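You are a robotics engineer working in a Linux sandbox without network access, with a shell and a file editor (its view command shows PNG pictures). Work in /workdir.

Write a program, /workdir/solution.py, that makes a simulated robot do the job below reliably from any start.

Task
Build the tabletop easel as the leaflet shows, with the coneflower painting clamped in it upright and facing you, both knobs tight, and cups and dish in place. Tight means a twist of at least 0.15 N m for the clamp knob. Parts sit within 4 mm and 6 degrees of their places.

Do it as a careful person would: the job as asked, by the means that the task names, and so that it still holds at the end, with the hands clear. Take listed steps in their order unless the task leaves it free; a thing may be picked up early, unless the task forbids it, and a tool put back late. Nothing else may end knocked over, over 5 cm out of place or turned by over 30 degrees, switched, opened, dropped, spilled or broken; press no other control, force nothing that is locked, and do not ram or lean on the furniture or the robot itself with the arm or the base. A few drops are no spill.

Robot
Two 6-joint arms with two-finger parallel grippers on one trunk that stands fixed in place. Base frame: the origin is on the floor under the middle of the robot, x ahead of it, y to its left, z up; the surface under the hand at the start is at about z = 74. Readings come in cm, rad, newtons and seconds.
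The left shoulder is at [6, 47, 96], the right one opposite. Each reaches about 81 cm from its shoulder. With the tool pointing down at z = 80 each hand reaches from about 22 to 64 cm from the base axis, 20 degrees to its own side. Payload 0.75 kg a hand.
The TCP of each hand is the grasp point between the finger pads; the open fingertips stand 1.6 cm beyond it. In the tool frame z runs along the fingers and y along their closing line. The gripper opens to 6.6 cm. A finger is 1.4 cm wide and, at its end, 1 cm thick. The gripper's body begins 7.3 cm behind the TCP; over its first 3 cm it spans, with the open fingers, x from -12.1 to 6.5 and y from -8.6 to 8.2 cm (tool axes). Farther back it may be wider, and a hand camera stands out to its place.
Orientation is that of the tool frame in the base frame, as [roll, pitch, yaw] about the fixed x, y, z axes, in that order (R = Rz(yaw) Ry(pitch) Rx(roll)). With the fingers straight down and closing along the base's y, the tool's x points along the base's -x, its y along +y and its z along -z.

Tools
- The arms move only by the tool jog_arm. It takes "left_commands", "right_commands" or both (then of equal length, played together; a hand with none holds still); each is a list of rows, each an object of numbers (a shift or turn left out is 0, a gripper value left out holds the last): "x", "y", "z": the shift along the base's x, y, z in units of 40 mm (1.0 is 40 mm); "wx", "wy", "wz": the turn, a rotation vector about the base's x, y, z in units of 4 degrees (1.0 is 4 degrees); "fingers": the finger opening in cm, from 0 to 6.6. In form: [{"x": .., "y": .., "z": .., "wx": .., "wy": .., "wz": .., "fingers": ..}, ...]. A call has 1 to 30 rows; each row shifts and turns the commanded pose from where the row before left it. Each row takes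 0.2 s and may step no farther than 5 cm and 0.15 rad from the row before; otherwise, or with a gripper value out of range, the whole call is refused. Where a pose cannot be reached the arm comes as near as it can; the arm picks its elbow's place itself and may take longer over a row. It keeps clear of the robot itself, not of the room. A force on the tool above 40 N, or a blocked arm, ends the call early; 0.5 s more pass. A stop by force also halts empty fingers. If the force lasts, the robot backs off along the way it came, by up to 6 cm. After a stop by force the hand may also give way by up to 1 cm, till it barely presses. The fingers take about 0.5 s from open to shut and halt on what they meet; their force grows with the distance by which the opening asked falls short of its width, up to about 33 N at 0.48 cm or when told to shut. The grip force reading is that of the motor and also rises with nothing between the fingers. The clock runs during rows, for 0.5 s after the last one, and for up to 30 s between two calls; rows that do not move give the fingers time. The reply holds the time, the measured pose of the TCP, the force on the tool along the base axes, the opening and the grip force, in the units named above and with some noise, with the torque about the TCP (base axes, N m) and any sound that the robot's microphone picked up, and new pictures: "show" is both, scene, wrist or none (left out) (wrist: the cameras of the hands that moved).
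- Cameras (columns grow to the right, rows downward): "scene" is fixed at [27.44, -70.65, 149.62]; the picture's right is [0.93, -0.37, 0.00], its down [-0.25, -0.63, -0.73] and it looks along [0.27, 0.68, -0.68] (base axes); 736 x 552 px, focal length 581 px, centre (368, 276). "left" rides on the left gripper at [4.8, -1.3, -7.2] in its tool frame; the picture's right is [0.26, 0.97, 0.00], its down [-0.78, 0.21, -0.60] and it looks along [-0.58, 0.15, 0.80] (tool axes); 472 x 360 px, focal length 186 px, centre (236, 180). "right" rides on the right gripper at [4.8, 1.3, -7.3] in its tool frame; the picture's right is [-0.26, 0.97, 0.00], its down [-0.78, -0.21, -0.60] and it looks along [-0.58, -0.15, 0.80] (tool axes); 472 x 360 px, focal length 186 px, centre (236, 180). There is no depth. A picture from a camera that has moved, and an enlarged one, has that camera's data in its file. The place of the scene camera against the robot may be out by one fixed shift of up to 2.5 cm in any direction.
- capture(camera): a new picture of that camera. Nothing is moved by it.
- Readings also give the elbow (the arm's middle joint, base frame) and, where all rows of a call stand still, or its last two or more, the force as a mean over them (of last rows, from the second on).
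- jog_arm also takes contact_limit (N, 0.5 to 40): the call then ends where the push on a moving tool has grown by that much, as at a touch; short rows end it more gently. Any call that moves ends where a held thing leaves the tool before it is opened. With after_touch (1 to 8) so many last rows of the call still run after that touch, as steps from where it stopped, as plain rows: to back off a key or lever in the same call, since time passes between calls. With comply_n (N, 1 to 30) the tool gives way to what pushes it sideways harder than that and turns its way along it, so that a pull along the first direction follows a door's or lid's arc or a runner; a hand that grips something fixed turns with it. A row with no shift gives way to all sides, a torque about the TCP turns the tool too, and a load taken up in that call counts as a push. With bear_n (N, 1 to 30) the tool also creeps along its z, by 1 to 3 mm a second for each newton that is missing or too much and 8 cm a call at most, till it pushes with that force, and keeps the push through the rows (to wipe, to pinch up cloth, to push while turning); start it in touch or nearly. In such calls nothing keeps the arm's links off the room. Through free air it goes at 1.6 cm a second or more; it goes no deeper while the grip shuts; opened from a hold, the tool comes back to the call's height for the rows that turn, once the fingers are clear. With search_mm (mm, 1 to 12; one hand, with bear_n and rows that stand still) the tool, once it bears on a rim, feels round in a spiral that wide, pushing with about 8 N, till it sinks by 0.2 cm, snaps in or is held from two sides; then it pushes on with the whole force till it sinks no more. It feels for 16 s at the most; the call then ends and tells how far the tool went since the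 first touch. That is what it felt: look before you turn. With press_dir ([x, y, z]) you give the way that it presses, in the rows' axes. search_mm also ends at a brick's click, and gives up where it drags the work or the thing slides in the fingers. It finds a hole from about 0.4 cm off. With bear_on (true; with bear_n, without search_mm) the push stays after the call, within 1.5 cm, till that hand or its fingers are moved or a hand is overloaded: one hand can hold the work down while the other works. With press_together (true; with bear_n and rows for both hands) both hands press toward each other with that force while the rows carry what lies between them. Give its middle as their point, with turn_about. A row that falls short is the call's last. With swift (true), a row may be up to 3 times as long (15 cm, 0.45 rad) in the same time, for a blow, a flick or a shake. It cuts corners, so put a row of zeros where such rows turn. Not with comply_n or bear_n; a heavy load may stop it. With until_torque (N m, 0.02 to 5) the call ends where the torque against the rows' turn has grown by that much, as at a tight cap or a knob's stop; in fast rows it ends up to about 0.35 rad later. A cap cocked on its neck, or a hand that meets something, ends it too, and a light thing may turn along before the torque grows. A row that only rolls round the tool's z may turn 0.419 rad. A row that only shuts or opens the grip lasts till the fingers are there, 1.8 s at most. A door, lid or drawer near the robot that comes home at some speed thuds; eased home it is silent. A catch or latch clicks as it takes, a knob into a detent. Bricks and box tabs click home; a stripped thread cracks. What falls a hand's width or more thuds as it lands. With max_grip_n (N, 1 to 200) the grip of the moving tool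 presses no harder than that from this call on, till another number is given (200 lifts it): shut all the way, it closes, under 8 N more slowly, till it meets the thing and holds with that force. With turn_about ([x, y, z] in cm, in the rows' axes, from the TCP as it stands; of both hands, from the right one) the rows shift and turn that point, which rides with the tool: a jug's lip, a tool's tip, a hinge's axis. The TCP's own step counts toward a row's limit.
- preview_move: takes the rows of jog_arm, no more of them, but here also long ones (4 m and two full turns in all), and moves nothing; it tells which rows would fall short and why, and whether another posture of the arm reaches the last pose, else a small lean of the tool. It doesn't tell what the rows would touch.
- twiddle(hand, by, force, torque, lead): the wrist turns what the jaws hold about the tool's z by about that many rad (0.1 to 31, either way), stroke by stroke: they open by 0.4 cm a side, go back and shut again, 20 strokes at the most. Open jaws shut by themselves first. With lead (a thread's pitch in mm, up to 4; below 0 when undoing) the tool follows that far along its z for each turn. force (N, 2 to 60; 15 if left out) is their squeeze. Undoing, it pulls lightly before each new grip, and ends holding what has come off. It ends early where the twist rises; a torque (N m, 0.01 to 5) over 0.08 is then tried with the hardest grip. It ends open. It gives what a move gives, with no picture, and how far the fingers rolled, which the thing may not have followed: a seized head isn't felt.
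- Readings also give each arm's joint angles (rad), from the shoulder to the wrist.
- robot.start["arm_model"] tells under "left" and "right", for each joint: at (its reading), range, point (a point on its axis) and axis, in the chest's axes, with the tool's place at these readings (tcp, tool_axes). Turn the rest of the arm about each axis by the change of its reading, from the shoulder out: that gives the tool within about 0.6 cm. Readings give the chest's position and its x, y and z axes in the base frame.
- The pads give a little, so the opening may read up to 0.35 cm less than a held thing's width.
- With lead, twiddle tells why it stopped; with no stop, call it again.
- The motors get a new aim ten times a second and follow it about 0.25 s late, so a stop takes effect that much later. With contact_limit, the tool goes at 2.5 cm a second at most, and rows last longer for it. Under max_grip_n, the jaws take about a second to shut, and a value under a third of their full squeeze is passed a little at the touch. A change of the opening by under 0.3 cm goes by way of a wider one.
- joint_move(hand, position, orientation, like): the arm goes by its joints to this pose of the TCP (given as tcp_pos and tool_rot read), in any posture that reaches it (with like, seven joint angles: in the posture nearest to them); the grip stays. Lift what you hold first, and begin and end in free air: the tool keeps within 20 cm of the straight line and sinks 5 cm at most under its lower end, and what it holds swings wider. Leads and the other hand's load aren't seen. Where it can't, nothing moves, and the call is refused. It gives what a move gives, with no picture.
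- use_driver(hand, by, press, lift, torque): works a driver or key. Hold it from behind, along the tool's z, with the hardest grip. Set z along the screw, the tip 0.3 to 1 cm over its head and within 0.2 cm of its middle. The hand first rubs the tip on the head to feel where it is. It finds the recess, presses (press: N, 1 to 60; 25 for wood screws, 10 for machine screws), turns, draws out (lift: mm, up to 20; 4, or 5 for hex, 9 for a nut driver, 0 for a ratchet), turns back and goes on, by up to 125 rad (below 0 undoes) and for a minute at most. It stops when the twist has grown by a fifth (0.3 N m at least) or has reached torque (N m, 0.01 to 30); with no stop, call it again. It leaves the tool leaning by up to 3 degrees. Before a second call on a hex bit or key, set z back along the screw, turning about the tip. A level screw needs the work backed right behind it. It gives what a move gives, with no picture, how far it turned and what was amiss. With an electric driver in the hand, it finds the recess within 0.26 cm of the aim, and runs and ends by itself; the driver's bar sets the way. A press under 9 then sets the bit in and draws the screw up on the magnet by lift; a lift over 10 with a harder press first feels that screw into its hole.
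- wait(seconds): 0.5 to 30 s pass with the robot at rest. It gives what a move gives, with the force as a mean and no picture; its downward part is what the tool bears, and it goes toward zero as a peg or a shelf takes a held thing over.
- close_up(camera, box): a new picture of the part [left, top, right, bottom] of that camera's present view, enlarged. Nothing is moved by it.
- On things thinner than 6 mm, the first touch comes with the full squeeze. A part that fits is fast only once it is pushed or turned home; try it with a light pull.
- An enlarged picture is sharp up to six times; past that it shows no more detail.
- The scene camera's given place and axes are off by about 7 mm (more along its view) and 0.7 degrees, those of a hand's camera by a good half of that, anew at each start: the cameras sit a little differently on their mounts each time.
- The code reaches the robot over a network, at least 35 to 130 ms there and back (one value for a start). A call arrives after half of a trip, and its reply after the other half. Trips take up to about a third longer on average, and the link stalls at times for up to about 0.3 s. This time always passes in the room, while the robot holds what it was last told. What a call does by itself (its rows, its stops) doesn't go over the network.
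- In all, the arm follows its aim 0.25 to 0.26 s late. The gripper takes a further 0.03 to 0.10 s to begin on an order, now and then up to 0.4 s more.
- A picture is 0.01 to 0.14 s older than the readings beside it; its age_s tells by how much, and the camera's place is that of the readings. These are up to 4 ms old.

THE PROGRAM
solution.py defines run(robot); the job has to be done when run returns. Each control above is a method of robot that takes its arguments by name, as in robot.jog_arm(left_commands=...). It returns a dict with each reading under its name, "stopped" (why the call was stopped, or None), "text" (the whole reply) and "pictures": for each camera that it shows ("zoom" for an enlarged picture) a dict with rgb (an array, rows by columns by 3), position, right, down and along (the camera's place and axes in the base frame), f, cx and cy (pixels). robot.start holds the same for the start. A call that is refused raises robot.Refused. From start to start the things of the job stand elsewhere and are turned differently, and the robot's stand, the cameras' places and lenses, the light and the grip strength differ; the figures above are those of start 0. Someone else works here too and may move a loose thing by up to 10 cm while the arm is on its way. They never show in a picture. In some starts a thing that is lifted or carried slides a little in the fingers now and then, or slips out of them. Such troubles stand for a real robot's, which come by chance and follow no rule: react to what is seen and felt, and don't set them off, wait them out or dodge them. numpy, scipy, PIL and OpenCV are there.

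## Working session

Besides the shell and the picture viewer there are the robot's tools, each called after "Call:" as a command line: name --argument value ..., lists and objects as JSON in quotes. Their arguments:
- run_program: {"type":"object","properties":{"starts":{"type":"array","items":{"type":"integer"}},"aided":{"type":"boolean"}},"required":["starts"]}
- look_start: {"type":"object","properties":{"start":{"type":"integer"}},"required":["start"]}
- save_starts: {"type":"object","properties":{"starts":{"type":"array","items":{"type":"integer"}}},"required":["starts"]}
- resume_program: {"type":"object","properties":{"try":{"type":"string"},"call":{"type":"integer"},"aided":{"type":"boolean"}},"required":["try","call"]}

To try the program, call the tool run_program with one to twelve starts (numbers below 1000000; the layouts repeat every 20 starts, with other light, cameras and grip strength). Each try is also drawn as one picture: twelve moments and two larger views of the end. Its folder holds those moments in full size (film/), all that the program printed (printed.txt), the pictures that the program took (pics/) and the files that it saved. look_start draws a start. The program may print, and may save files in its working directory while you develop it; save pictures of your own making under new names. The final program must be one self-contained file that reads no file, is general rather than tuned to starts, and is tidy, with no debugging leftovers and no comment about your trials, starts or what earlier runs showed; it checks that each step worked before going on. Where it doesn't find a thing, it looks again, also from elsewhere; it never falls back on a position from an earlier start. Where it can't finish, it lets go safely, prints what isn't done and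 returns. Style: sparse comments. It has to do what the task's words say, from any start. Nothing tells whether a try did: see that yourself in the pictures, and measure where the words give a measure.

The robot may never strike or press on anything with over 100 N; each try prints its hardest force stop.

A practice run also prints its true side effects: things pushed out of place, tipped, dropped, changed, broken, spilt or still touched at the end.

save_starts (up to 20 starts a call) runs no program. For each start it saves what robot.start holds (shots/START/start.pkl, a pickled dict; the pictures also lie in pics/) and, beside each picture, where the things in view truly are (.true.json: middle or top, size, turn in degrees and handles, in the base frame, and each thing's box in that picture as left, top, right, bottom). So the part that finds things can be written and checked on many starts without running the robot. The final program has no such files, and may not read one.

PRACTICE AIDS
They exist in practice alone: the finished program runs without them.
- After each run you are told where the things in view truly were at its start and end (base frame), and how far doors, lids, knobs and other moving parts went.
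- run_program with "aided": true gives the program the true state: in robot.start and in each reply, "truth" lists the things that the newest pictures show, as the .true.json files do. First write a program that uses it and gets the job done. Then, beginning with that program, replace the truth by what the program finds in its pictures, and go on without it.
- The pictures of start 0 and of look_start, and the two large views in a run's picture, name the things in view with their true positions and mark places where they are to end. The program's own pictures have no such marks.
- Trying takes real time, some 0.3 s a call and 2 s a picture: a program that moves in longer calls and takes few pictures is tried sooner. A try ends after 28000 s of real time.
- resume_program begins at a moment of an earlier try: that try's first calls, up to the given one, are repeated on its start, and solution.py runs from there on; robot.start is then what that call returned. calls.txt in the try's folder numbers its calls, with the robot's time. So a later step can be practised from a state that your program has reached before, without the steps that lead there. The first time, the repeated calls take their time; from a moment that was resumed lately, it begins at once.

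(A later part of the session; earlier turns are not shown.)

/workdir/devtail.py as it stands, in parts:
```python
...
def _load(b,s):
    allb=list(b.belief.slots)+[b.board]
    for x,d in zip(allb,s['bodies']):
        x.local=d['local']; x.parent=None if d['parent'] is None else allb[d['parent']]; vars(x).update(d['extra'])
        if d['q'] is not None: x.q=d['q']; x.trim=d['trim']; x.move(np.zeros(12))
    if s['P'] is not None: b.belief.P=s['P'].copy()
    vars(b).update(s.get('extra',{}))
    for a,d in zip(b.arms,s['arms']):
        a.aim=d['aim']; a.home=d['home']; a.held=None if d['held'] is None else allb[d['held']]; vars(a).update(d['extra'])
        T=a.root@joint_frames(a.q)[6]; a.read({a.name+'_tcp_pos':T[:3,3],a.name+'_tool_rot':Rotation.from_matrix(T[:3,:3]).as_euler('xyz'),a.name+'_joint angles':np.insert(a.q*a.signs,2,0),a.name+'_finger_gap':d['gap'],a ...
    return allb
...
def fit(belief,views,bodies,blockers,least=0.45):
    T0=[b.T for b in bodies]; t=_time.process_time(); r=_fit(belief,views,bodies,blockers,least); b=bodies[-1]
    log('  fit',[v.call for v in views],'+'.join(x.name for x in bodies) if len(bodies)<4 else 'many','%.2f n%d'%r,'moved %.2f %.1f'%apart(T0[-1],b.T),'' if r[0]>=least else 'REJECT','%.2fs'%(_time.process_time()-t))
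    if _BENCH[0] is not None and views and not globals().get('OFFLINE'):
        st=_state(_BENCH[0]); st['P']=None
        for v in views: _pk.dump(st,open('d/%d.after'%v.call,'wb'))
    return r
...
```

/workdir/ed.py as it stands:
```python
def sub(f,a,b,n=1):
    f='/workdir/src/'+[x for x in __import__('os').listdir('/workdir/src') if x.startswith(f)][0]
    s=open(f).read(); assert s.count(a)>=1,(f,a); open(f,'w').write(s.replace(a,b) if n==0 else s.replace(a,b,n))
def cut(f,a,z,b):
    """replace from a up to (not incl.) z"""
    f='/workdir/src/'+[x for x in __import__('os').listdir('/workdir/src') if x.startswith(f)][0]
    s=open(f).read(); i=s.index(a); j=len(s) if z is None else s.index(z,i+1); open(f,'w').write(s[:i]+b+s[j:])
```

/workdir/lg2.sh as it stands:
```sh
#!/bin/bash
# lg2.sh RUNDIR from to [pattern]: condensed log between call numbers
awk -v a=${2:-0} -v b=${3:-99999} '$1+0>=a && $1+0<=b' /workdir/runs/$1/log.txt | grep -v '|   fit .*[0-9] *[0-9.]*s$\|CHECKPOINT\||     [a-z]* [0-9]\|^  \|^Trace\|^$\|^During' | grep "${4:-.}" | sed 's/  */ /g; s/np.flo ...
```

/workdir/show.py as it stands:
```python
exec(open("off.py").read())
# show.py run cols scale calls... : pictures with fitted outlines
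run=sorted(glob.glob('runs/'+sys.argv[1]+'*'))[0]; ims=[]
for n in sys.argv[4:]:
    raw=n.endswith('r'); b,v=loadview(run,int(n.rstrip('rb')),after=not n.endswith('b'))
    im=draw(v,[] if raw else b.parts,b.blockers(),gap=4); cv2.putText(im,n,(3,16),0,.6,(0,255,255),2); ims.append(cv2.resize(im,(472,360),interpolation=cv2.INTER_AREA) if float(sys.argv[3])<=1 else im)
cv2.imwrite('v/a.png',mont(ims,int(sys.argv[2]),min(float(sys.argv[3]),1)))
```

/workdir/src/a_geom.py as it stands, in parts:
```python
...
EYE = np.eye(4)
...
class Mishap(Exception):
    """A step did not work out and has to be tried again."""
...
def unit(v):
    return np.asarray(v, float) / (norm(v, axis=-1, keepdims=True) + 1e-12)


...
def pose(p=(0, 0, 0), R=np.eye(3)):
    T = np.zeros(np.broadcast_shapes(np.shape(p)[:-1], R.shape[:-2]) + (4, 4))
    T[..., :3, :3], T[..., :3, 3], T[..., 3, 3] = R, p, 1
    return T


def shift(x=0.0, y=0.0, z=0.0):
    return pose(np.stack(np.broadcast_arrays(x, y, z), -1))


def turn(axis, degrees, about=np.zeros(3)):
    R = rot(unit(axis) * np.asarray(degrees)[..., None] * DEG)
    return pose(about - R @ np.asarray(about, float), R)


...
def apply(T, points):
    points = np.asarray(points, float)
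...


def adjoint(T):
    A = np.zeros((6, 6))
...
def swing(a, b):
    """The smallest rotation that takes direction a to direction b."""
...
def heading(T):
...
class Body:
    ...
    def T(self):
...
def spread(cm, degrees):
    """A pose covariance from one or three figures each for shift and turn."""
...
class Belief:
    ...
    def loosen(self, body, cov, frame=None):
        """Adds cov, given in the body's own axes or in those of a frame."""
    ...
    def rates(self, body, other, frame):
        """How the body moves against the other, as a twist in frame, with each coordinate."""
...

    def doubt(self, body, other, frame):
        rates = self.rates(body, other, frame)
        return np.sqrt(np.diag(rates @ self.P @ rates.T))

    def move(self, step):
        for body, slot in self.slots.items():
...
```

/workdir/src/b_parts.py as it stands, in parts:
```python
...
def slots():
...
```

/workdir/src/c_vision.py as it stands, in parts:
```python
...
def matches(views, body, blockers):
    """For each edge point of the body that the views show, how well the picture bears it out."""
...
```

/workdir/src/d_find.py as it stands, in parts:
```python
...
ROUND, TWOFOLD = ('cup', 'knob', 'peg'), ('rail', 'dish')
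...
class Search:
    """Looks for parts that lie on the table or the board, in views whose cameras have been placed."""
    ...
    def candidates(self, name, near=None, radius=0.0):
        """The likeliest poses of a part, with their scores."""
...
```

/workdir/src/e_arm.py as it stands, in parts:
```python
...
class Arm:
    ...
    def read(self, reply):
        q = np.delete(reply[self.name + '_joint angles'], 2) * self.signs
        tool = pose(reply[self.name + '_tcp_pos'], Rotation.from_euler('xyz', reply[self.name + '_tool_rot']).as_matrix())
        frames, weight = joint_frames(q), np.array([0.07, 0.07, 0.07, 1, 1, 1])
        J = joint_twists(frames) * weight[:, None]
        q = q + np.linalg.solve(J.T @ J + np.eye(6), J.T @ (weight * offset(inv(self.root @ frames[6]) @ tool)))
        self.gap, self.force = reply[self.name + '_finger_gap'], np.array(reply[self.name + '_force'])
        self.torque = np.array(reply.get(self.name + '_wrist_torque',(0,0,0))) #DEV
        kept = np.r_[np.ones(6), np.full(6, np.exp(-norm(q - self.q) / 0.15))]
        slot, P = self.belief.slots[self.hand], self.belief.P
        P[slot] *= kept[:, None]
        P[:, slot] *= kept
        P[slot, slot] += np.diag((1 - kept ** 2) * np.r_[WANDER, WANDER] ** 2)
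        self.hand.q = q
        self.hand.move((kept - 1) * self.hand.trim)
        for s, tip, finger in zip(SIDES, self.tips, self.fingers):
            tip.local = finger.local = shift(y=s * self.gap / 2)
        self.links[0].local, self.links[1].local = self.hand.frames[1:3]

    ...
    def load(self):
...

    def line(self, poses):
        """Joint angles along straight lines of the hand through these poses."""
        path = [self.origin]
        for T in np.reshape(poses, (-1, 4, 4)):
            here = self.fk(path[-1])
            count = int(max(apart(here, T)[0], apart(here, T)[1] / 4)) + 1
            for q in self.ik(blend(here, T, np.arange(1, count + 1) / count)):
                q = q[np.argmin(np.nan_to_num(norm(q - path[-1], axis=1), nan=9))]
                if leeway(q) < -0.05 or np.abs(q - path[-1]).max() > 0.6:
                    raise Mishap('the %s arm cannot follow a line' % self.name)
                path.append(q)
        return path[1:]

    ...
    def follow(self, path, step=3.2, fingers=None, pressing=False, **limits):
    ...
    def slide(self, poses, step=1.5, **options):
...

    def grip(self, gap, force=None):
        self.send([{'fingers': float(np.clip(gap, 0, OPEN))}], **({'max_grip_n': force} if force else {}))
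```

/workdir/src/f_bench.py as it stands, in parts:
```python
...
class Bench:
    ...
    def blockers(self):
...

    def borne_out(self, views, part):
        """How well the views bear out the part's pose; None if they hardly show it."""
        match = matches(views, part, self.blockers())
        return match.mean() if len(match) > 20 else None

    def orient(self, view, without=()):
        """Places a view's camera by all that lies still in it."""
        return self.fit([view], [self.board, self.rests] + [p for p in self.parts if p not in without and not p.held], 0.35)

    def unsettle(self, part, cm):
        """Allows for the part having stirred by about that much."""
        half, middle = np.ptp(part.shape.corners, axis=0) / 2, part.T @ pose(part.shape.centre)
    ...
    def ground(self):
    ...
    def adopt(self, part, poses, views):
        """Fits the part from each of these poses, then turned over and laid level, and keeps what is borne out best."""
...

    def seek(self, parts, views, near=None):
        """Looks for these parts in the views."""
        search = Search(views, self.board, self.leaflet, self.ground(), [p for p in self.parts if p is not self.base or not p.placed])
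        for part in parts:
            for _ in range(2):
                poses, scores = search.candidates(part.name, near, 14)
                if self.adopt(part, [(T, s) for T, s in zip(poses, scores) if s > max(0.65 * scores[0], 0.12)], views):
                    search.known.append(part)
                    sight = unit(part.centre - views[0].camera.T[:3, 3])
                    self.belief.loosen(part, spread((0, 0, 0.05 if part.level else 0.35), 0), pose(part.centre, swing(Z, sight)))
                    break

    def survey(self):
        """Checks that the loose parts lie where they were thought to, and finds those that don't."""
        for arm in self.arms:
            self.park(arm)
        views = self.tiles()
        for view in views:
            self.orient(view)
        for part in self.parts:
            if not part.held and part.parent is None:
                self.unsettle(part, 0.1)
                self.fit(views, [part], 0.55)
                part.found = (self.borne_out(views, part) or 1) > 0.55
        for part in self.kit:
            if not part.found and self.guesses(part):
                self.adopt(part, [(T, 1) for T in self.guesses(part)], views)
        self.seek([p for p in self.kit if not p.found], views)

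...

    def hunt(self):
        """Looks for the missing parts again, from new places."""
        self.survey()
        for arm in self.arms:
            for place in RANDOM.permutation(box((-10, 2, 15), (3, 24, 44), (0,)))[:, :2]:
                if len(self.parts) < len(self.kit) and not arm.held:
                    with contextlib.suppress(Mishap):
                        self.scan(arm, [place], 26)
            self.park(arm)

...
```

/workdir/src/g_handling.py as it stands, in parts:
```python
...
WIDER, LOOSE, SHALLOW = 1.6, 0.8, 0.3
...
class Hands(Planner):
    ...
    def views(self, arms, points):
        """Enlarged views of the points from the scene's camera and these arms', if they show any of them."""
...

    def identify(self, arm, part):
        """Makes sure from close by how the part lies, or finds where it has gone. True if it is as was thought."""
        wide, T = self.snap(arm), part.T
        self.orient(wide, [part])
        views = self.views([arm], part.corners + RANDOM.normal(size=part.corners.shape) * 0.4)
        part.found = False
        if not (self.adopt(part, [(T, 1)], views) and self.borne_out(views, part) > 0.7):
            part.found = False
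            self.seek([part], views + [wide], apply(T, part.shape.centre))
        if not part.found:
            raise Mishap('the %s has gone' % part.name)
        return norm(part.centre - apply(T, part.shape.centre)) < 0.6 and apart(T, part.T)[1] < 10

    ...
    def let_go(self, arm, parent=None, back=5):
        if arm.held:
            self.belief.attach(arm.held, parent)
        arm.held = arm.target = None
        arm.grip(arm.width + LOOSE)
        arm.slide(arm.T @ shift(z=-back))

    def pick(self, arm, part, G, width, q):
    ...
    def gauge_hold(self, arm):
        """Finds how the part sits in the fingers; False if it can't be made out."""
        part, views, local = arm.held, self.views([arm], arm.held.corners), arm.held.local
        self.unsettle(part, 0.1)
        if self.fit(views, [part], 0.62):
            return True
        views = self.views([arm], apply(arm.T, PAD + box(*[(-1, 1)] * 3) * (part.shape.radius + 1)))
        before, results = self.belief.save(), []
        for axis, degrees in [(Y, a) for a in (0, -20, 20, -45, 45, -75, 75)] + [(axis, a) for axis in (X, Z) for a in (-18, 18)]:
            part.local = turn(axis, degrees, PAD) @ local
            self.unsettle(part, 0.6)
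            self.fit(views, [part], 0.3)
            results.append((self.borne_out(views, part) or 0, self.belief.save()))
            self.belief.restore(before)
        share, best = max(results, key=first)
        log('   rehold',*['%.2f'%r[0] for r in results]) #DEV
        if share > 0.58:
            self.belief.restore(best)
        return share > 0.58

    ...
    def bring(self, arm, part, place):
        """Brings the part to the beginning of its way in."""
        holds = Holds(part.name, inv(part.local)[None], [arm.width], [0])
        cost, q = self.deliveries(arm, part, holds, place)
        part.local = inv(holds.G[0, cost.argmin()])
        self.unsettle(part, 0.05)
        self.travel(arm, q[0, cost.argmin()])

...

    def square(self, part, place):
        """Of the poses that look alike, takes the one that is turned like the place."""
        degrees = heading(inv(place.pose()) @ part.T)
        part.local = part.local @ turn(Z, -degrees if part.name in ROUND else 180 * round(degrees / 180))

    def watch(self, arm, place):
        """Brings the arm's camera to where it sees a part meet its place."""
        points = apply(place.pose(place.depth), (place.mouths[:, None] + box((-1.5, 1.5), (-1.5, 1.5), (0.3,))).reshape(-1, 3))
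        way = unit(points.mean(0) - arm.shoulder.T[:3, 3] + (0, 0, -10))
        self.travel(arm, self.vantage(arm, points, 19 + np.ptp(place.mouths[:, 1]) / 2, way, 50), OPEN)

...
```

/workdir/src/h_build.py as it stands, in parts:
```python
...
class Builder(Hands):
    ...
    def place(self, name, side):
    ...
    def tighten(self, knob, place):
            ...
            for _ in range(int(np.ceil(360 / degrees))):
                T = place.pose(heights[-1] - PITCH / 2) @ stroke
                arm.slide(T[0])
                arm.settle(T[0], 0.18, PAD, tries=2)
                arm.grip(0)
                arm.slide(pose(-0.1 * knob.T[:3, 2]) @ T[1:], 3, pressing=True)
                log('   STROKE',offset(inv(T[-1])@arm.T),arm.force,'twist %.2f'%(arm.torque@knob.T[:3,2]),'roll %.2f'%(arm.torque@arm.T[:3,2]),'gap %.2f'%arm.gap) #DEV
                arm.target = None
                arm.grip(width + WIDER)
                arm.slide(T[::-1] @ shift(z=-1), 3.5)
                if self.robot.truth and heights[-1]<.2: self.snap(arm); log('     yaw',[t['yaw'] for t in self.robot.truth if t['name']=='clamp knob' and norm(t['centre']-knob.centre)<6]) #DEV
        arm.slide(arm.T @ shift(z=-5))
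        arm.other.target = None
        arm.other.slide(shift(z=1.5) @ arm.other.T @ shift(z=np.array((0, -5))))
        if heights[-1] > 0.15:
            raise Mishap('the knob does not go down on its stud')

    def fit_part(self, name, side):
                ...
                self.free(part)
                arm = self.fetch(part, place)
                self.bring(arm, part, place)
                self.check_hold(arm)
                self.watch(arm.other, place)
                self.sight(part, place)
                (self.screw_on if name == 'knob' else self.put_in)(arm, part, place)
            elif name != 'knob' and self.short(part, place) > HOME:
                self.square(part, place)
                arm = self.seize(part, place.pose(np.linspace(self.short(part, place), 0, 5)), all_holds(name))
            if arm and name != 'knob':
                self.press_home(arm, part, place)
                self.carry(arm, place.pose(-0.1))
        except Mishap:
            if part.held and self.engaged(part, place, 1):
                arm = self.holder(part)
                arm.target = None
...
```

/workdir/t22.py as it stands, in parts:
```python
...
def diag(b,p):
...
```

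```bash
cd /workdir && cp -r src old/src_ctx6 && cat > e1.py <<'EOF'
from ed import *
# reframe
sub('a','''    def doubt(self, body, other, frame):''','''    def reframe(self, body, T):
        """Takes another frame in the body, at T in the present one."""
        change = np.eye(len(self.P))
        change[self.slots[body], self.slots[body]] = adjoint(inv(T))
        self.P, body.local = change @ self.P @ change.T, body.local @ T

    def doubt(self, body, other, frame): #DEV''')
sub('a','''        rates = self.rates(body, other, frame)
        return np.sqrt(np.diag(rates @ self.P @ rates.T))

''','''        rates = self.rates(body, other, frame) #DEV
        return np.sqrt(np.diag(rates @ self.P @ rates.T)) #DEV
 #DEV
''')
sub('g','''        part.local = inv(holds.G[0, cost.argmin()])
''','''        self.belief.reframe(part, inv(holds.G[0, cost.argmin()] @ part.local))
''')
cut('g','    def square(self, part, place):','    def watch(','')
sub('g','''    def identify(self, arm, part):''','''    def square(self, part, T):
        """Of the part's poses that look alike, takes the one that is turned like T."""
        degrees = heading(inv(T) @ part.T)
        if part.name in ROUND + TWOFOLD + ('upright',):
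            self.belief.reframe(part, turn(Z, -degrees if part.name in ROUND else 180 * round(degrees / 180)))

    def identify(self, arm, part):''')
sub('g','''            self.seek([part], views + [wide], apply(T, part.shape.centre))
        if not part.found:
            raise Mishap('the %s has gone' % part.name)
''','''            self.seek([part], views + [wide], T)
        if not part.found:
            raise Mishap('the %s has gone' % part.name)
        self.square(part, T)
''')
sub('h','self.square(part, place)','self.square(part, place.pose())')
cut('f','    def seek(self','    def survey','''    def seek(self, parts, views, last=None):
        """Looks for these parts in the views: everywhere, or round the pose in which one was last known."""
        search = Search(views, self.board, self.leaflet, self.ground(), [p for p in self.parts if p is not self.base or not p.placed])
        for part in parts:
            for _ in range(2):
                poses, scores = search.candidates(part.name, None if last is None else apply(last, part.shape.centre), 14)
                likely = [(T, s) for T, s in zip(poses, scores) if s > max(0.65 * scores[0], 0.12)]
                if self.adopt(part, likely + ([] if last is None else [(last, max(scores[0], 0.12))]), views):
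                    search.known.append(part)
                    sight = unit(part.centre - views[0].camera.T[:3, 3])
                    self.belief.loosen(part, spread((0, 0, 0.05 if part.level else 0.35), 0), pose(part.centre, swing(Z, sight)))
                    break

''')
cut('f','        for part in self.parts:\n            if not part.held and part.parent is None','    def hunt','''        for part in self.parts:
            if part.parent is None and not part.placed:
                self.unsettle(part, 0.1)
                self.fit(views, [part], 0.55)
                part.found = not self.belied(views, part, 0.55)
        self.seek([p for p in self.kit if not p.found], views)

''')
cut('f','    def borne_out','    def orient','''    def borne_out(self, views, part):
        """How well the views bear out the part's pose."""
        match = matches(views, part, self.blockers())
        return match.mean() if len(match) > 20 else 0.0

    def belied(self, views, part, least):
        """Whether the views should show much of the part, and don't."""
        match = matches(views, part, self.blockers())
        return len(match) > max(20, 0.45 * len(matches(views, part, []))) and match.mean() < least

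''')
sub('g','self.borne_out(views, part) or 0,','self.borne_out(views, part),')
# arm
sub('e','''        self.torque = np.array(reply.get(self.name + '_wrist_torque',(0,0,0))) #DEV
''','''        self.torque, self.time = np.array(reply[self.name + '_wrist_torque']), reply['time_s']
''')
sub('e','''    def line(self, poses):
        """Joint angles along straight lines of the hand through these poses."""''','''    def line(self, poses, whole=True):
        """Joint angles along straight lines of the hand through these poses, or as far as the arm can follow them."""''')
sub('e','''                    raise Mishap('the %s arm cannot follow a line' % self.name)
''','''                    if whole:
                        raise Mishap('the %s arm cannot follow a line' % self.name)
                    return path
''')
sub('e','''    def grip(self''','''    def draw_back(self, cm=5.0, first_step=EYE):
        """Draws the hand back along its fingers, after a first step in the world's axes."""
        self.target = None
        self.follow(self.line(first_step @ self.T @ shift(z=np.array((0, -cm))), False), 1.5)

    def twist(self, T):
        """The torque on the tool about the z axis of T, in N m."""
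        return (self.torque + np.cross((self.T - T)[:3, 3] / 100, self.force)) @ T[:3, 2]

    def grip(self''')
sub('g','''            arm.grip(width + WIDER)
            arm.slide(arm.T @ shift(z=-5))
''','''            arm.grip(width + WIDER)
            arm.draw_back()
''')
sub('g','''        arm.held = arm.target = None
        arm.grip(arm.width + LOOSE)
        arm.slide(arm.T @ shift(z=-back))
''','''        arm.held = None
        arm.grip(arm.width + LOOSE)
        arm.draw_back(back)
''')
EOF
python e1.py && sed -i "s/a.name+'_force':\[0,0,0\]})/a.name+'_force':[0,0,0],a.name+'_wrist_torque':[0,0,0],'time_s':0})/" devtail.py && cat fake.py t20.py off.py dev.py; python -c "
import pickle; d=pickle.load(open('shots/1/start.pkl','rb')); print(d.keys())"
```

```text
from dev import *
class Fake:
    def __init__(s,n): s.start=pickle.load(open(f'/workdir/shots/{n}/start.pkl','rb'))
exec(open("off.py").read())
def ck(run,tag='seen',cls=None):
    s=pickle.load(open(f'runs/{run}/ck_{tag}.pkl','rb')); b=(cls or Builder)(Fake(int(run.split('start')[1])%20)); _load(b,s); return b
_log=log
def log(*a): pass
def why(b,p,pl):
    h=all_holds(p.name)
    return ' '.join('%s pick %d goal %d'%(a.name,np.isfinite(b.approaches(a,p,h)[0].min(1)).sum(),np.isfinite(b.deliveries(a,p,h,pl)[0].min(1)).sum()) for a in b.arms)
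def virtual(b):
    def pick(arm,p,G,w,q): arm.held=p; arm.width=w; p.parent=arm.hand; p.local=inv(G); print(arm.name[0],end='')
    def down(arm,p,s): arm.held=None; p.parent=None; p.local=s.T; print('_'+p.name[:3],end=' ')
    def over(arm,p,G,w,*a): arm.held=None; print('>',end=''); pick(arm.other,p,G,w,0)
    def shove(p):
        o=min(b.pushes(p),key=first,default=[np.inf])
        if o[0]==np.inf: raise Mishap('no push for '+p.name)
        print('[push %s %.0f %s]'%(p.name,o[0],(o[-1]-p.T)[:2,3].round(0)),end=''); p.local=o[-1]
    b.pick,b.set_down,b.hand_over,b.shove,b.inspect=pick,down,over,shove,lambda p:0
def play(b):
    t=time.time(); virtual(b); b.base.local=b.board.T@shift(-5.65,0,0); b.base.placed=True
    try: b.make_room()
    except Mishap as e: print('\n  FAIL room',e)
    for name,side in ORDER:
        p=b.choose(name,side); pl=b.place(name,side); print(' ',name[:3],end=':')
        try: b.free(p); b.fetch(p,pl)
        except Mishap as e: print('\n  FAIL',name,side,p.centre.round(1),'up',p.T[2,:3].round(2),why(b,p,pl),e)
        p.parent=None; p.local=pl.pose(); p.placed=True; b.arms[0].held=b.arms[1].held=None
    print(' %.0fs'%(time.time()-t))
if __name__=='__main__':
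    for run in sys.argv[1:]:
        b=ck(run); print('==',run,b.board.T[:2,3],[p.name for p in b.kit if not p.found]); play(b)
exec(open("dev.py").read()); exec(open("fake.py").read().split("\n",1)[1])
OFFLINE=True
exec(open('/workdir/devtail.py').read())
def loadview(run,n,b=None,after=True):
    d=pickle.load(open(f'{run}/d/{n}.pkl','rb'))
    if b is None: b=Bench(Fake(int(run.split('start')[-1])%20))
    st=d['state']
    if after and os.path.exists(f'{run}/d/{n}.after'):
        a=pickle.load(open(f'{run}/d/{n}.after','rb'))
        a['P']=st['P']; st=a
    _load(b,st)
    p=dict(d['meta'],rgb=cv2.imread(f'{run}/d/{n}.png')[...,::-1].copy())
    arm={'left':b.arms[0],'right':b.arms[1]}.get(d['cam'])
    v=View(p,arm.camera if arm else b.camera,arm.fingers+arm.other.bodies if arm else b.arms[0].bodies+b.arms[1].bodies+[b.trunk])
    v.cam=d['cam']; v.truth=d['truth']
    return b,v
def calls(run): return sorted(int(f.split('/')[-1][:-4]) for f in glob.glob(run+'/d/*.pkl'))
TN={'easel base':'base','easel upright':'upright','easel ledge':'ledge','stop peg':'peg','water cup':'cup','coneflower painting':'painting','top clamp':'clamp','head rail':'rail','porcelain dish':'dish','clamp knob':'knob','tabletop easel leaflet':'leaflet'}
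import os
os.environ["OMP_NUM_THREADS"]=os.environ["OPENBLAS_NUM_THREADS"]="1"
import pickle,json,sys,os,glob,time
for f in sorted(glob.glob('/workdir/src/[a-x]_*.py')): exec(compile(open(f).read(),f,'exec'))
from mont import mont
np.set_printoptions(precision=3,suppress=True,linewidth=160)
def draw(view,bodies,blockers=(),scale=1,gap=3):
    im=cv2.resize(np.ascontiguousarray(view.rgb[...,::-1]).astype(np.uint8),None,fx=scale,fy=scale,interpolation=cv2.INTER_CUBIC)
    for k,b in enumerate(bodies):
        uv=Outline(view,b,blockers,gap,2000).uv
        col=[(0,255,0),(255,255,0),(255,0,255),(255,0,0),(0,255,255)][k%5]
        for p in (uv+.5)*scale-.5: im[int(round(p[1])),int(round(p[0]))]=col; im[min(int(round(p[1]))+1,im.shape[0]-1),int(round(p[0]))]=col
    return im
dict_keys(['stopped', 'text', 'time_s', 'left_tcp_pos', 'left_tool_rot', 'left_force', 'left_wrist_torque', 'left_finger_gap', 'left_grip_force', 'left_joint angles', 'left_elbow', 'right_tcp_pos', 'right_tool_rot', 'right_force', 'right_wrist_torque', 'right_finger_gap', 'right_grip_force', 'right_joint angles', 'right_elbow', 'chest position', 'chest axes', 'pictures', 'arm_model'])
```

```bash
cd /workdir && cat > t40.py <<'EOF'
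import cv2,json,numpy as np,glob
out=[]
for s in (1,8,14,17,18,19):
    im=cv2.imread(f'shots/{s}/pics/000_scene.png'); tr=json.load(open(glob.glob(f'shots/{s}/pics/*scene*true.json')[0]))
    tr=tr if isinstance(tr,list) else tr.get('things',tr)
    p=[t for t in tr if 'painting' in t['name']][0]; b=[t for t in tr if 'board' in t['name']][0]
    print(s,{k:p[k] for k in p if k in('centre','yaw','tilt')},b['centre'],b['yaw'])
    l,t,r,bt=p['box']; cx,cy=(l+r)//2,(t+bt)//2
    im=cv2.copyMakeBorder(im,100,100,100,100,cv2.BORDER_CONSTANT); c=im[int(cy)+100-60:int(cy)+100+60,int(cx)+100-80:int(cx)+100+80]
    c=cv2.resize(c,None,fx=3,fy=3,interpolation=cv2.INTER_CUBIC); cv2.putText(c,str(s),(5,25),0,0.9,(0,0,255),2); out.append(c)
cv2.imwrite('v/a.png',np.vstack([np.hstack(out[:3]),np.hstack(out[3:])]))
EOF
python t40.py
```

```text
1 {'centre': [61.1, 22.4, 75.3], 'yaw': -163.0, 'tilt': 0} [50.2, -6.7, 75.6] -91.0
8 {'centre': [47.9, 42.9, 75.1], 'yaw': 72.0, 'tilt': 6} [45.5, -1.0, 75.6] -90.0
14 {'centre': [50.6, 42.1, 75.2], 'yaw': 95.0, 'tilt': 7} [45.5, -1.0, 75.6] -90.0
17 {'centre': [43.8, 47.1, 75.2], 'yaw': -41.0, 'tilt': 6} [44.5, 4.3, 75.6] -90.0
18 {'centre': [50.2, 54.9, 75.0], 'yaw': -97.0, 'tilt': 5} [45.5, 9.0, 75.6] -90.0
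19 {'centre': [47.8, 55.8, 74.8], 'yaw': 3.0, 'tilt': 6} [45.5, 9.0, 75.6] -90.0
```

View /workdir/v/a.png

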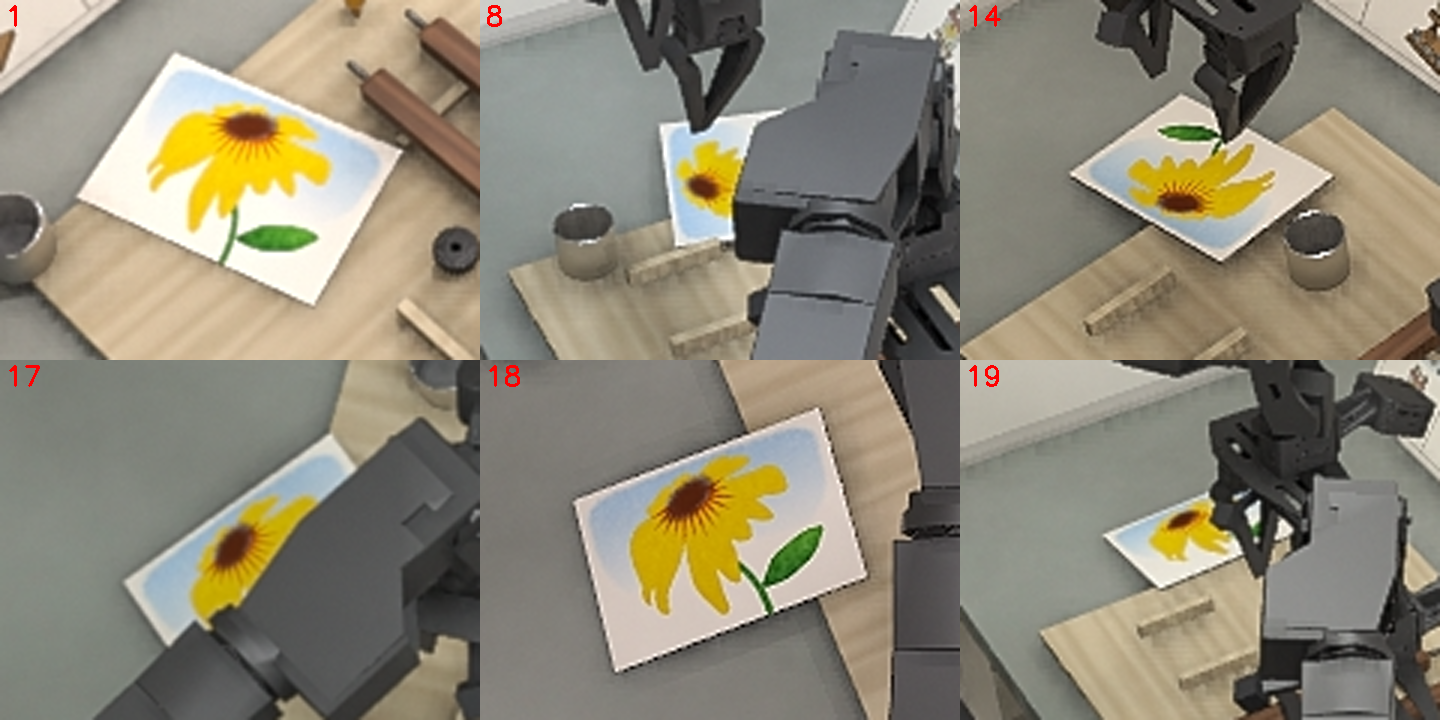

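```bash
cd /workdir && for s in 1 14 19; do echo == $s; a=$(grep -m1 "STEP painting" runs/023_start$s/log.txt | cut -d' ' -f1); b=$(grep -m1 "STEP clamp" runs/023_start$s/log.txt | cut -d' ' -f1); W=130 ./lg2.sh 023_start$s $a ${b:-99999} "SHOVE\|MISHAP\|hold \|gap\|closing\|PLAN\|rehold\|REST\|STOP\|SOUND" | head -40; done
```

```text
== 1
420 611| REST ledge [-0.02 0.05 -0.01 0.15 -0.98 0.04]
425 621| SHOVE painting 15.0 left [60.43 23.54 75.36] [57.94 31.35 75.3 ]
436 637| PLAN painting [('12.3', 'l', 'tuple'), ('inf', 'l', 'NoneType'), ('inf', 'r', 'NoneType')]
436 637| hold left [0. 6. 0.8] z [0. 0.26 0.97] y [1. 0. 0.] q [ 0.23 0.77 1.66 -1.37 1. 0.7 ]
446 652| closing, off by [-0.44 0.25 -0.34] [-12.3 1.2 7.2]
447 654| gap 0.35 for 0.40
450 656| PLAN painting [('7.7', 'l', 'tuple'), ('inf', 'l', 'NoneType')]
450 656| hold left [-0.03 6.03 -0.38] z [0. 0.29 0.96] y [ 1. -0. -0.] q [ 0.06 0.77 1.52 -1.37 0.9 0.5 ]
461 676| closing, off by [ 0.11 -0.04 -0.03] [-3. -8.5 2.2]
462 677| gap 0.29 for 0.40
467 684| PLAN painting [('2.0', 'r', 'NoneType')]
467 684| hold right [-0.01 2.95 10.17] z [ 0. 0.5 -0.87] y [-1. 0. 0.] q [ 1.39 0.42 1.8 -1.76 0.58 -1.66]
499 724| MISHAP the right arm cannot follow a line
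509 737| PLAN clamp [('9.8', 'r', 'tuple'), ('inf', 'l', 'NoneType'), ('inf', 'r', 'NoneType')]
509 737| hold right [-0.2 0. 1.15] z [ 0. -0. -1.] y [1. 0. 0.] q [ 0.32 0.71 1.24 -0.15 1.33 0.77]
== 14
388 663| REST ledge [ 0.08 0.01 0.07 -0.08 -3.83 0.07]
394 681| SHOVE painting 7.7 left [52.11 43.45 75.21] [54.3 43.63 75.3 ]
402 695| STOP stopped in row 8 (left hand): the force on the tool passed its limit at 40 N (the readings are from after the stop);
402 695| MISHAP stopped in row 8 (left hand): the force on the tool passed its limit at 40 N (the readings are from after the stop
415 708| SHOVE painting 7.5 left [52.33 43.7 75.19] [54.52 43.79 75.3 ]
426 723| SHOVE painting 7.6 left [54.4 44. 75.15] [54.46 41.8 75.3 ]
438 743| PLAN painting [('13.0', 'l', 'tuple'), ('inf', 'l', 'NoneType'), ('inf', 'r', 'NoneType')]
438 743| hold left [ 0. -3. 10.2] z [ 0. 0.5 -0.87] y [-1. -0. -0.] q [ 0.46 0.45 2.61 -2.21 1.03 -1.65]
447 760| closing, off by [ 0.5 -0.2 -0.11] [-8.9 1.4 7.7]
448 761| gap 0.34 for 0.40
451 764| PLAN painting [('7.2', 'l', 'tuple'), ('inf', 'l', 'NoneType')]
451 764| hold left [ 0.02 -4.04 11.54] z [ 0.01 0.47 -0.88] y [-1. -0. -0.01] q [ 0.21 0.35 2.43 -2.32 0.81 -1.87]
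465 794| closing, off by [-0.01 -0.03 -0.01] [0. 0.9 2.3]
466 795| gap 0.30 for 0.40
471 803| PLAN painting [('1.3', 'r', 'NoneType')]
471 803| hold right [ 0.02 -7.51 3.4 ] z [ 0. 0.97 -0.26] y [ 1. -0. 0.] q [1.05 0.42 1.71 0.81 0.6 2.11]
508 837| REST painting [-0.13 -0.07 0.06 0.26 4.67 0.11]
508 837| PLAN clamp [('2.1', 'r', 'NoneType'), ('inf', 'l', 'NoneType')]
508 837| hold right [-0.2 0. 0.85] z [ 0. 0.71 -0.71] y [-1. -0. -0.] q [ 0.08 0.43 2.07 1.06 0.9 -2.34]
== 19
370 650| REST ledge [ 0.07 0.01 0.03 -0.12 -4.63 -0.05]
376 669| SHOVE painting 7.2 left [49.34 55.54 74.76] [49.45 53.34 75.3 ]
387 686| SHOVE painting 7.5 left [49.42 53.61 74.93] [47.23 53.5 75.3 ]
398 702| SHOVE painting 7.2 left [47.08 53.81 74.89] [49.28 53.84 75.3 ]
409 718| SHOVE painting 7.2 left [49.44 54.14 74.88] [51.64 54.23 75.3 ]
419 731| SHOVE painting 7.1 left [51.74 54.56 74.86] [53.94 54.69 75.3 ]
430 747| SHOVE painting 7.0 left [53.85 54.95 74.83] [54.23 49.17 75.3 ]
441 766| PLAN painting [('8.1', 'l', 'NoneType'), ('inf', 'r', 'NoneType')]
441 766| hold left [0. 7.46 9.65] z [ 0. -0.87 -0.5 ] y [-1. -0. 0.] q [ 0.81 0.45 2.53 -1.73 1.05 -1.73]
450 782| closing, off by [ 0.46 -0.23 -0.08] [-8.1 0.3 6.7]
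451 784| gap 0.00 for 0.40
453 787| MISHAP the painting was not gripped
460 798| PLAN painting [('13.6', 'l', 'tuple'), ('inf', 'l', 'NoneType'), ('inf', 'r', 'NoneType')]
460 798| hold left [ 0. -6. 10.2] z [ 0. -0.5 -0.87] y [1. 0. 0.] q [ 0.52 0.95 1.25 -1.13 1.29 0.6 ]
471 820| closing, off by [-0.39 0.42 -0.58] [-9.5 -1.5 6.7]
472 822| gap 0.00 for 0.40
474 825| MISHAP the painting was not gripped
484 844| SHOVE painting 7.2 left [59.16 44.05 75.3 ] [59.7 47.41 75.3 ]
493 861| STOP stopped in row 4 (left hand): the force on the tool passed its limit at 40 N (the readings are from after the stop);
493 861| MISHAP stopped in row 4 (left hand): the force on the tool passed its limit at 40 N (the readings are from after the stop
517 892| PLAN painting [('14.2', 'l', 'tuple'), ('inf', 'l', 'NoneType'), ('inf', 'r', 'NoneType')]
517 892| hold left [ 0. -6. 10.2] z [ 0. -0.5 -0.87] y [-1. -0. 0.] q [ 0.45 1.05 1.04 -1.05 1.42 -2.61]
532 940| closing, off by [ 0.61 -0.66 -1.05] [-10.8 0.6 6.3]
533 941| gap 0.00 for 0.40
535 944| MISHAP the painting was not gripped
546 966| SHOVE painting 7.3 left [59.28 43.37 75.29] [60.06 46.67 75.3 ]
552 978| STOP stopped in row 5 (left hand): the force on the tool passed its limit at 40 N (the readings are from after the stop);
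552 978| MISHAP stopped in row 5 (left hand): the force on the tool passed its limit at 40 N (the readings are from after the stop
562 992| SHOVE painting 7.3 left [59.28 43.36 75.3 ] [60.06 46.67 75.3 ]
574 1010| PLAN painting [('13.8', 'l', 'tuple'), ('inf', 'l', 'NoneType'), ('inf', 'r', 'NoneType')]
574 1010| hold left [ 0. 4.71 10.41] z [ 0. -0.71 -0.71] y [1. 0. 0.] q [ 0.63 0.77 1.65 -1.12 1.29 0.84]
584 1026| closing, off by [-0.27 0.35 -0.43] [-9.3 -2.1 7.1]
585 1027| gap 0.00 for 0.40
587 1030| MISHAP the painting was not gripped
611 1063| PLAN painting [('13.5', 'l', 'tuple'), ('inf', 'l', 'NoneType'), ('inf', 'r', 'NoneType')]
611 1063| hold left [ 0. -4.5 10.2] z [ 0. -0.5 -0.87] y [-1. -0. 0.] q [ 0.46 1.05 1.04 -1.07 1.4 -2.62]
625 1103| closing, off by [ 0.3 -0.44 -0.64] [-13. -2.4 6.6]
626 1104| gap 0.29 for 0.40
629 1107| PLAN painting [('7.1', 'l', 'tuple'), ('inf', 'l', 'NoneType')]
629 1107| hold left [ 0.05 -4.1 11.72] z [-0.06 -0.49 -0.87] y [-1. -0.01 0.08] q [ 0.31 0.98 1.07 -1.12 1.31 -2.72]
```

```bash
cd /workdir && awk '$1>=394 && $1<=404' runs/023_start14/moves.txt | cut -c1-230; awk '$1+0>=394 && $1+0<=403' runs/023_start14/log.txt | cut -c1-150; ls runs/023_start14/d | grep png | sort -n | awk -F. '$1>=394 && $1<=412' | tr '\n' ' '; python show.py 023_start14 3 1 396 397 398
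```

```text
395 jog_arm ('l', [-0.13, 0.3, 1.99, -0.04, 0.81, -0.22], [-0.13, 0.31, 1.99, -0.04, 0.81, -0.23], [2.3, -0.1, 4.4], 2.96) 
399 jog_arm ('l', [-0.13, 0.44, 2.01, -0.04, 0.67, -0.22], [-0.13, 0.44, 2.01, -0.05, 0.66, -0.22], [-1.8, 0.0, 4.8], 2.96) 
400 jog_arm ('l', [-0.13, 0.45, 2.01, -0.04, 0.65, -0.23], [-0.13, 0.44, 2.0, -0.05, 0.65, -0.23], [-5.5, 1.1, 3.2], 2.96) 
401 jog_arm ('l', [-0.13, 0.45, 2.01, -0.04, 0.66, -0.23], [-0.13, 0.42, 2.01, -0.04, 0.66, -0.22], [8.1, -0.8, -5.6], 2.96) 
402 jog_arm ('l', [-0.13, 0.5, 1.94, -0.04, 0.71, -0.18], [-0.11, 0.53, 1.87, -0.04, 0.71, -0.2], [6.8, 0.0, 2.8], 2.95) 
403 jog_arm ('l', [-0.12, 0.5, 1.94, -0.04, 0.7, -0.17], [-0.13, 0.5, 1.94, -0.04, 0.71, -0.18], [7.9, 0.7, 0.9], 3.96) 
404 jog_arm ('r', [-1.59, -1.1, 2.5, -0.04, 0.5, 0.03], [-1.6, -1.11, 2.5, -0.0, 0.49, 0.0], [-0.6, -2.0, 2.9], 6.58) 
394 681|   fit [393, 394] painting 0.91 n520 moved 0.05 0.4  0.36s
394 681|     painting 1.00 990 0.89 431 [-0.99  0.12  0.01] [52.1 43.4 75.2]
394 681|   fit [393, 394] painting 0.51 n520 moved 0.07 1.7  0.22s
394 681|     painting 1.25 987 0.42 -27 [-1.    0.01  0.01] [52.1 43.3 75.4]
394 681| SHOVE painting 7.7 left [52.11 43.45 75.21] [54.3  43.63 75.3 ]
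396 686|   fit [396] many 0.79 n158 moved 0.00 0.0  0.06s
398 686|   fit [397, 398] painting 0.85 n470 moved 0.03 0.1  0.22s
398 686|     painting 1.00 780 0.84 301 [-0.99  0.12  0.01] [52.1 43.5 75.2]
398 686|   fit [397, 398] painting 0.59 n481 moved 0.27 3.4  0.20s
398 686|     painting 1.25 785 0.47 15 [-1.    0.01  0.  ] [52.1 43.4 75.3]
402 695| STOP stopped in row 8 (left hand): the force on the tool passed its limit at 40 N (the readings are from after the stop); the commanded pose 
402 695| MISHAP stopped in row 8 (left hand): the force on the tool passed its limit at 40 N (the readings are from after the stop); the commanded pos
394.png 396.png 397.png 398.png 406.png 407.png 408.png 409.png 410.png 411.png 
```

View /workdir/v/a.png

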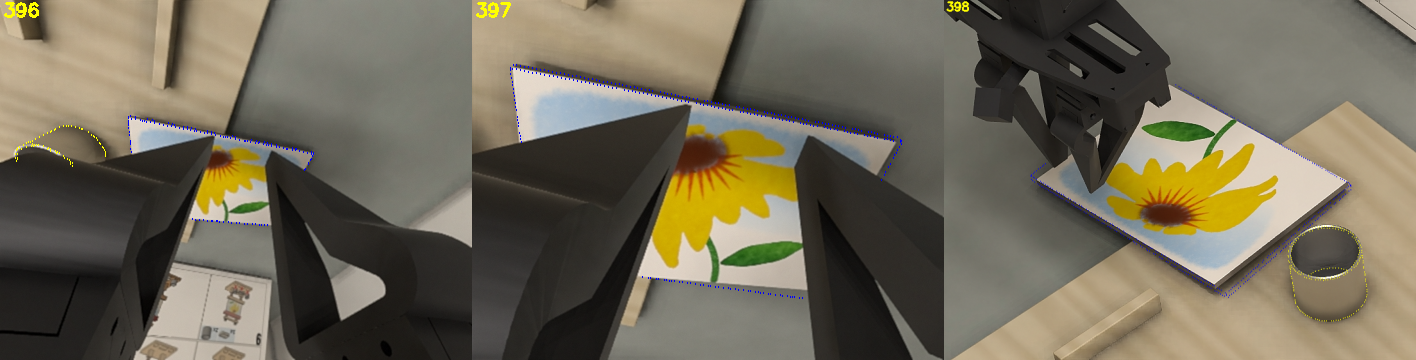

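```bash
cd /workdir && for r in runs/018_* runs/019_* runs/022_* runs/023_*; do a=$(grep -m1 -n "STEP dish\|STEP cup" $r/log.txt | cut -d' ' -f1 | cut -d: -f2); [ -n "$a" ] && { echo == $r; W=110 ./lg2.sh $(basename $r) $a 99999 "STEP\|entered\|REST\|MISHAP\|push to" | head -22; }; done 2>/dev/null | head -90; grep -c "entered" runs/018_*/log.txt
```

```text
== runs/018_start16
41 101| STEP dish 0
69 146| entered to 0.61 [ 0.06 -0.03] [-0.3 -1.6 6.6]
70 147| push to -0.50: 0.06 [0.13 0.04] [-1.7 -3.7 12.5]
75 154| REST dish [ 0.07 0.02 0.09 -0.13 -0.51 -0.23]
75 154| STEP cup 1
114 220| entered to 0.36 [-0.02 -0.12] [-3.6 4.8 10. ]
115 222| push to -0.50: 0.04 [ 0.06 -0.13] [-2.8 5.1 12.4]
121 227| REST cup [ 0.02 -0.09 0.04 -0.13 0.24 0.17]
121 227| STEP cup -1
159 288| entered to 0.31 [-0.03 0.08] [-1.9 4.6 4.6]
175 305| entered to 0.52 [ 0.03 -0.08] [-3.3 6.7 4. ]
176 307| push to -0.50: 0.06 [ 0.06 -0.1 ] [-2.3 4.2 11.2]
182 312| REST cup [ 0.06 -0.02 0.05 -0.27 0.22 0.26]
182 312| STEP upright 1
224 387| entered to 0.97 [0. 0.02] [-2.6 7.3 3.1]
225 388| push to 1.38: 1.35 [0.02 0.02] [-0.2 0. 3. ]
226 390| push to -0.50: -0.08 [0.01 0.02] [ 1. -1.6 3.6]
232 396| REST upright [ 0.03 0.03 -0.06 0.01 0.08 0.68]
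232 396| STEP upright -1
270 471| entered to 0.88 [-0.01 -0.06] [-6.3 20.3 -0.4]
271 473| push to 1.47: 0.66 [-0.04 -0.03] [ 5.2 -15.1 0.1]
272 475| push to -0.50: -0.11 [ 0.04 -0.05] [ 0.7 -1.5 4.5]
== runs/023_start1
1418 3215| STEP dish 0
1498 3324| MISHAP the dish could not be taken hold of
1507 3335| STEP dish 0
1571 3422| MISHAP the dish could not be taken hold of
1580 3433| STEP dish 0
1614 3482| entered to 0.04 [0.1 0.23] [-0.4 -0.3 10.7]
1624 3492| entered to 0.20 [0.04 0.02] [-4.8 -6.6 9. ]
1633 3501| entered to 0.07 [0.15 0.19] [ -8.3 -10.7 9. ]
1645 3514| entered to 0.09 [0.12 0.05] [ -8.7 -11. 8.4]
1658 3529| entered to 0.25 [0.01 0.04] [-6.5 -9.3 7.2]
1671 3543| entered to 0.31 [ 0.11 -0.04] [ -9.4 -12. 6. ]
1681 3553| entered to 0.26 [ 0.04 -0.02] [-0.7 -1. 7.9]
1692 3565| entered to 0.10 [0.11 0.1 ] [-6.1 -9.4 8.4]
1694 3568| MISHAP the dish does not go in
1741 3610| STEP dish 0
1798 3690| entered to 0.59 [-0.02 -0.07] [0.4 1.2 4.5]
1799 3691| push to -0.50: 0.05 [0.09 0.05] [-0.6 0.3 10.4]
1805 3696| REST dish [ 0.06 0.08 0.09 0.02 -0.14 0.26]
1805 3696| STEP cup 1
1830 3738| entered to 0.40 [ 0.06 -0.07] [-1.6 3.1 3.4]
1831 3739| push to -0.50: 0.25 [ 0.08 -0.08] [-4.3 6.3 11.9]
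1837 3747| push to -0.50: 0.08 [ 0.1 -0.15] [-1.5 2.5 8. ]
== runs/023_start11
1088 2117| STEP dish 0
1148 2197| entered to -0.04 [0.15 0.35] [ -6.4 -11. 8.5]
1164 2214| entered to -0.09 [0.26 0.22] [ -6.2 -11.6 8. ]
1178 2228| entered to 0.07 [0.13 0.07] [-2.2 -2.6 9.7]
1192 2242| entered to 0.59 [-0.01 -0.01] [1.2 2. 4.1]
1193 2243| push to -0.50: 0.07 [0.06 0.1 ] [-0.3 -1.3 11.1]
1199 2248| REST dish [0.03 0.06 0.11 0.58 1.18 0.34]
1199 2248| STEP cup 1
1239 2335| entered to 0.69 [0.07 0.01] [ 1.1 -0.8 5.9]
1240 2337| push to -0.50: -0.02 [ 0.12 -0.08] [ 0.6 0.8 13.6]
1246 2341| REST cup [0.02 0.03 0.05 0.02 0.06 0.85]
1246 2341| STEP cup -1
1282 2410| entered to 0.62 [-0. 0.04] [-1. 3.4 4. ]
1283 2412| push to -0.50: 0.05 [ 0.05 -0.08] [-4.9 10.3 10.5]
1289 2417| REST cup [ 0.02 -0.07 0.07 -0.23 0.1 -0.19]
1324 2425| MISHAP a part has come out of its place
1335 2462| STEP peg 1
1339 2506| MISHAP the peg has gone
1394 2763| STEP peg 1
1438 2888| MISHAP the peg is not in the hand as it should be
1527 3135| STEP upright 1
1532 3149| MISHAP the upright has gone
== runs/023_start14
1142 2200| STEP dish 0
1214 2310| entered to 0.27 [-0.02 -0.02] [-3.5 -7.9 10.1]
1229 2329| entered to 0.51 [0.02 0.09] [1.3 1.7 4.5]
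1230 2330| push to -0.50: 0.16 [0.05 0.1 ] [-0.2 -1.1 10.4]
1236 2339| push to -0.50: 0.02 [0.13 0.11] [ 0.9 1.9 13.6]
1241 2344| REST dish [0.05 0.09 0.1 0.02 0.39 0.26]
1241 2344| STEP cup 1
1283 2432| entered to -0.06 [ 0.21 -0.35] [-6. 7.1 11.6]
1295 2443| entered to -0.05 [ 0.09 -0.22] [-3.3 4.1 13.2]
1305 2452| entered to -0.04 [ 0.22 -0.33] [ 0. 0.5 13.2]
1319 2467| entered to 0.00 [ 0.11 -0.27] [-0.9 3.7 13.1]
1331 2479| entered to -0.02 [ 0.22 -0.27] [-0.5 2. 12.6]
1341 2488| entered to -0.01 [ 0.28 -0.31] [-0.1 0.8 12.4]
1352 2498| entered to -0.03 [ 0.22 -0.28] [-1.4 0. 13. ]
1362 2507| entered to -0.05 [ 0.23 -0.31] [-0.2 0.9 14.8]
1364 2510| MISHAP the cup does not go in
1376 2545| STEP cup 1
1394 2586| entered to 0.63 [ 0.01 -0. ] [ 1.8 -2.2 3.2]
1395 2588| push to -0.50: 0.00 [ 0.08 -0.09] [-3.4 5.5 14.6]
1401 2593| REST cup [ 0.03 -0.04 0.04 -0.09 -0.11 -0.35]
runs/018_start15/log.txt:6
runs/018_start16/log.txt:7
runs/018_start2/log.txt:1
runs/018_start3/log.txt:3
runs/018_start5/log.txt:2
```

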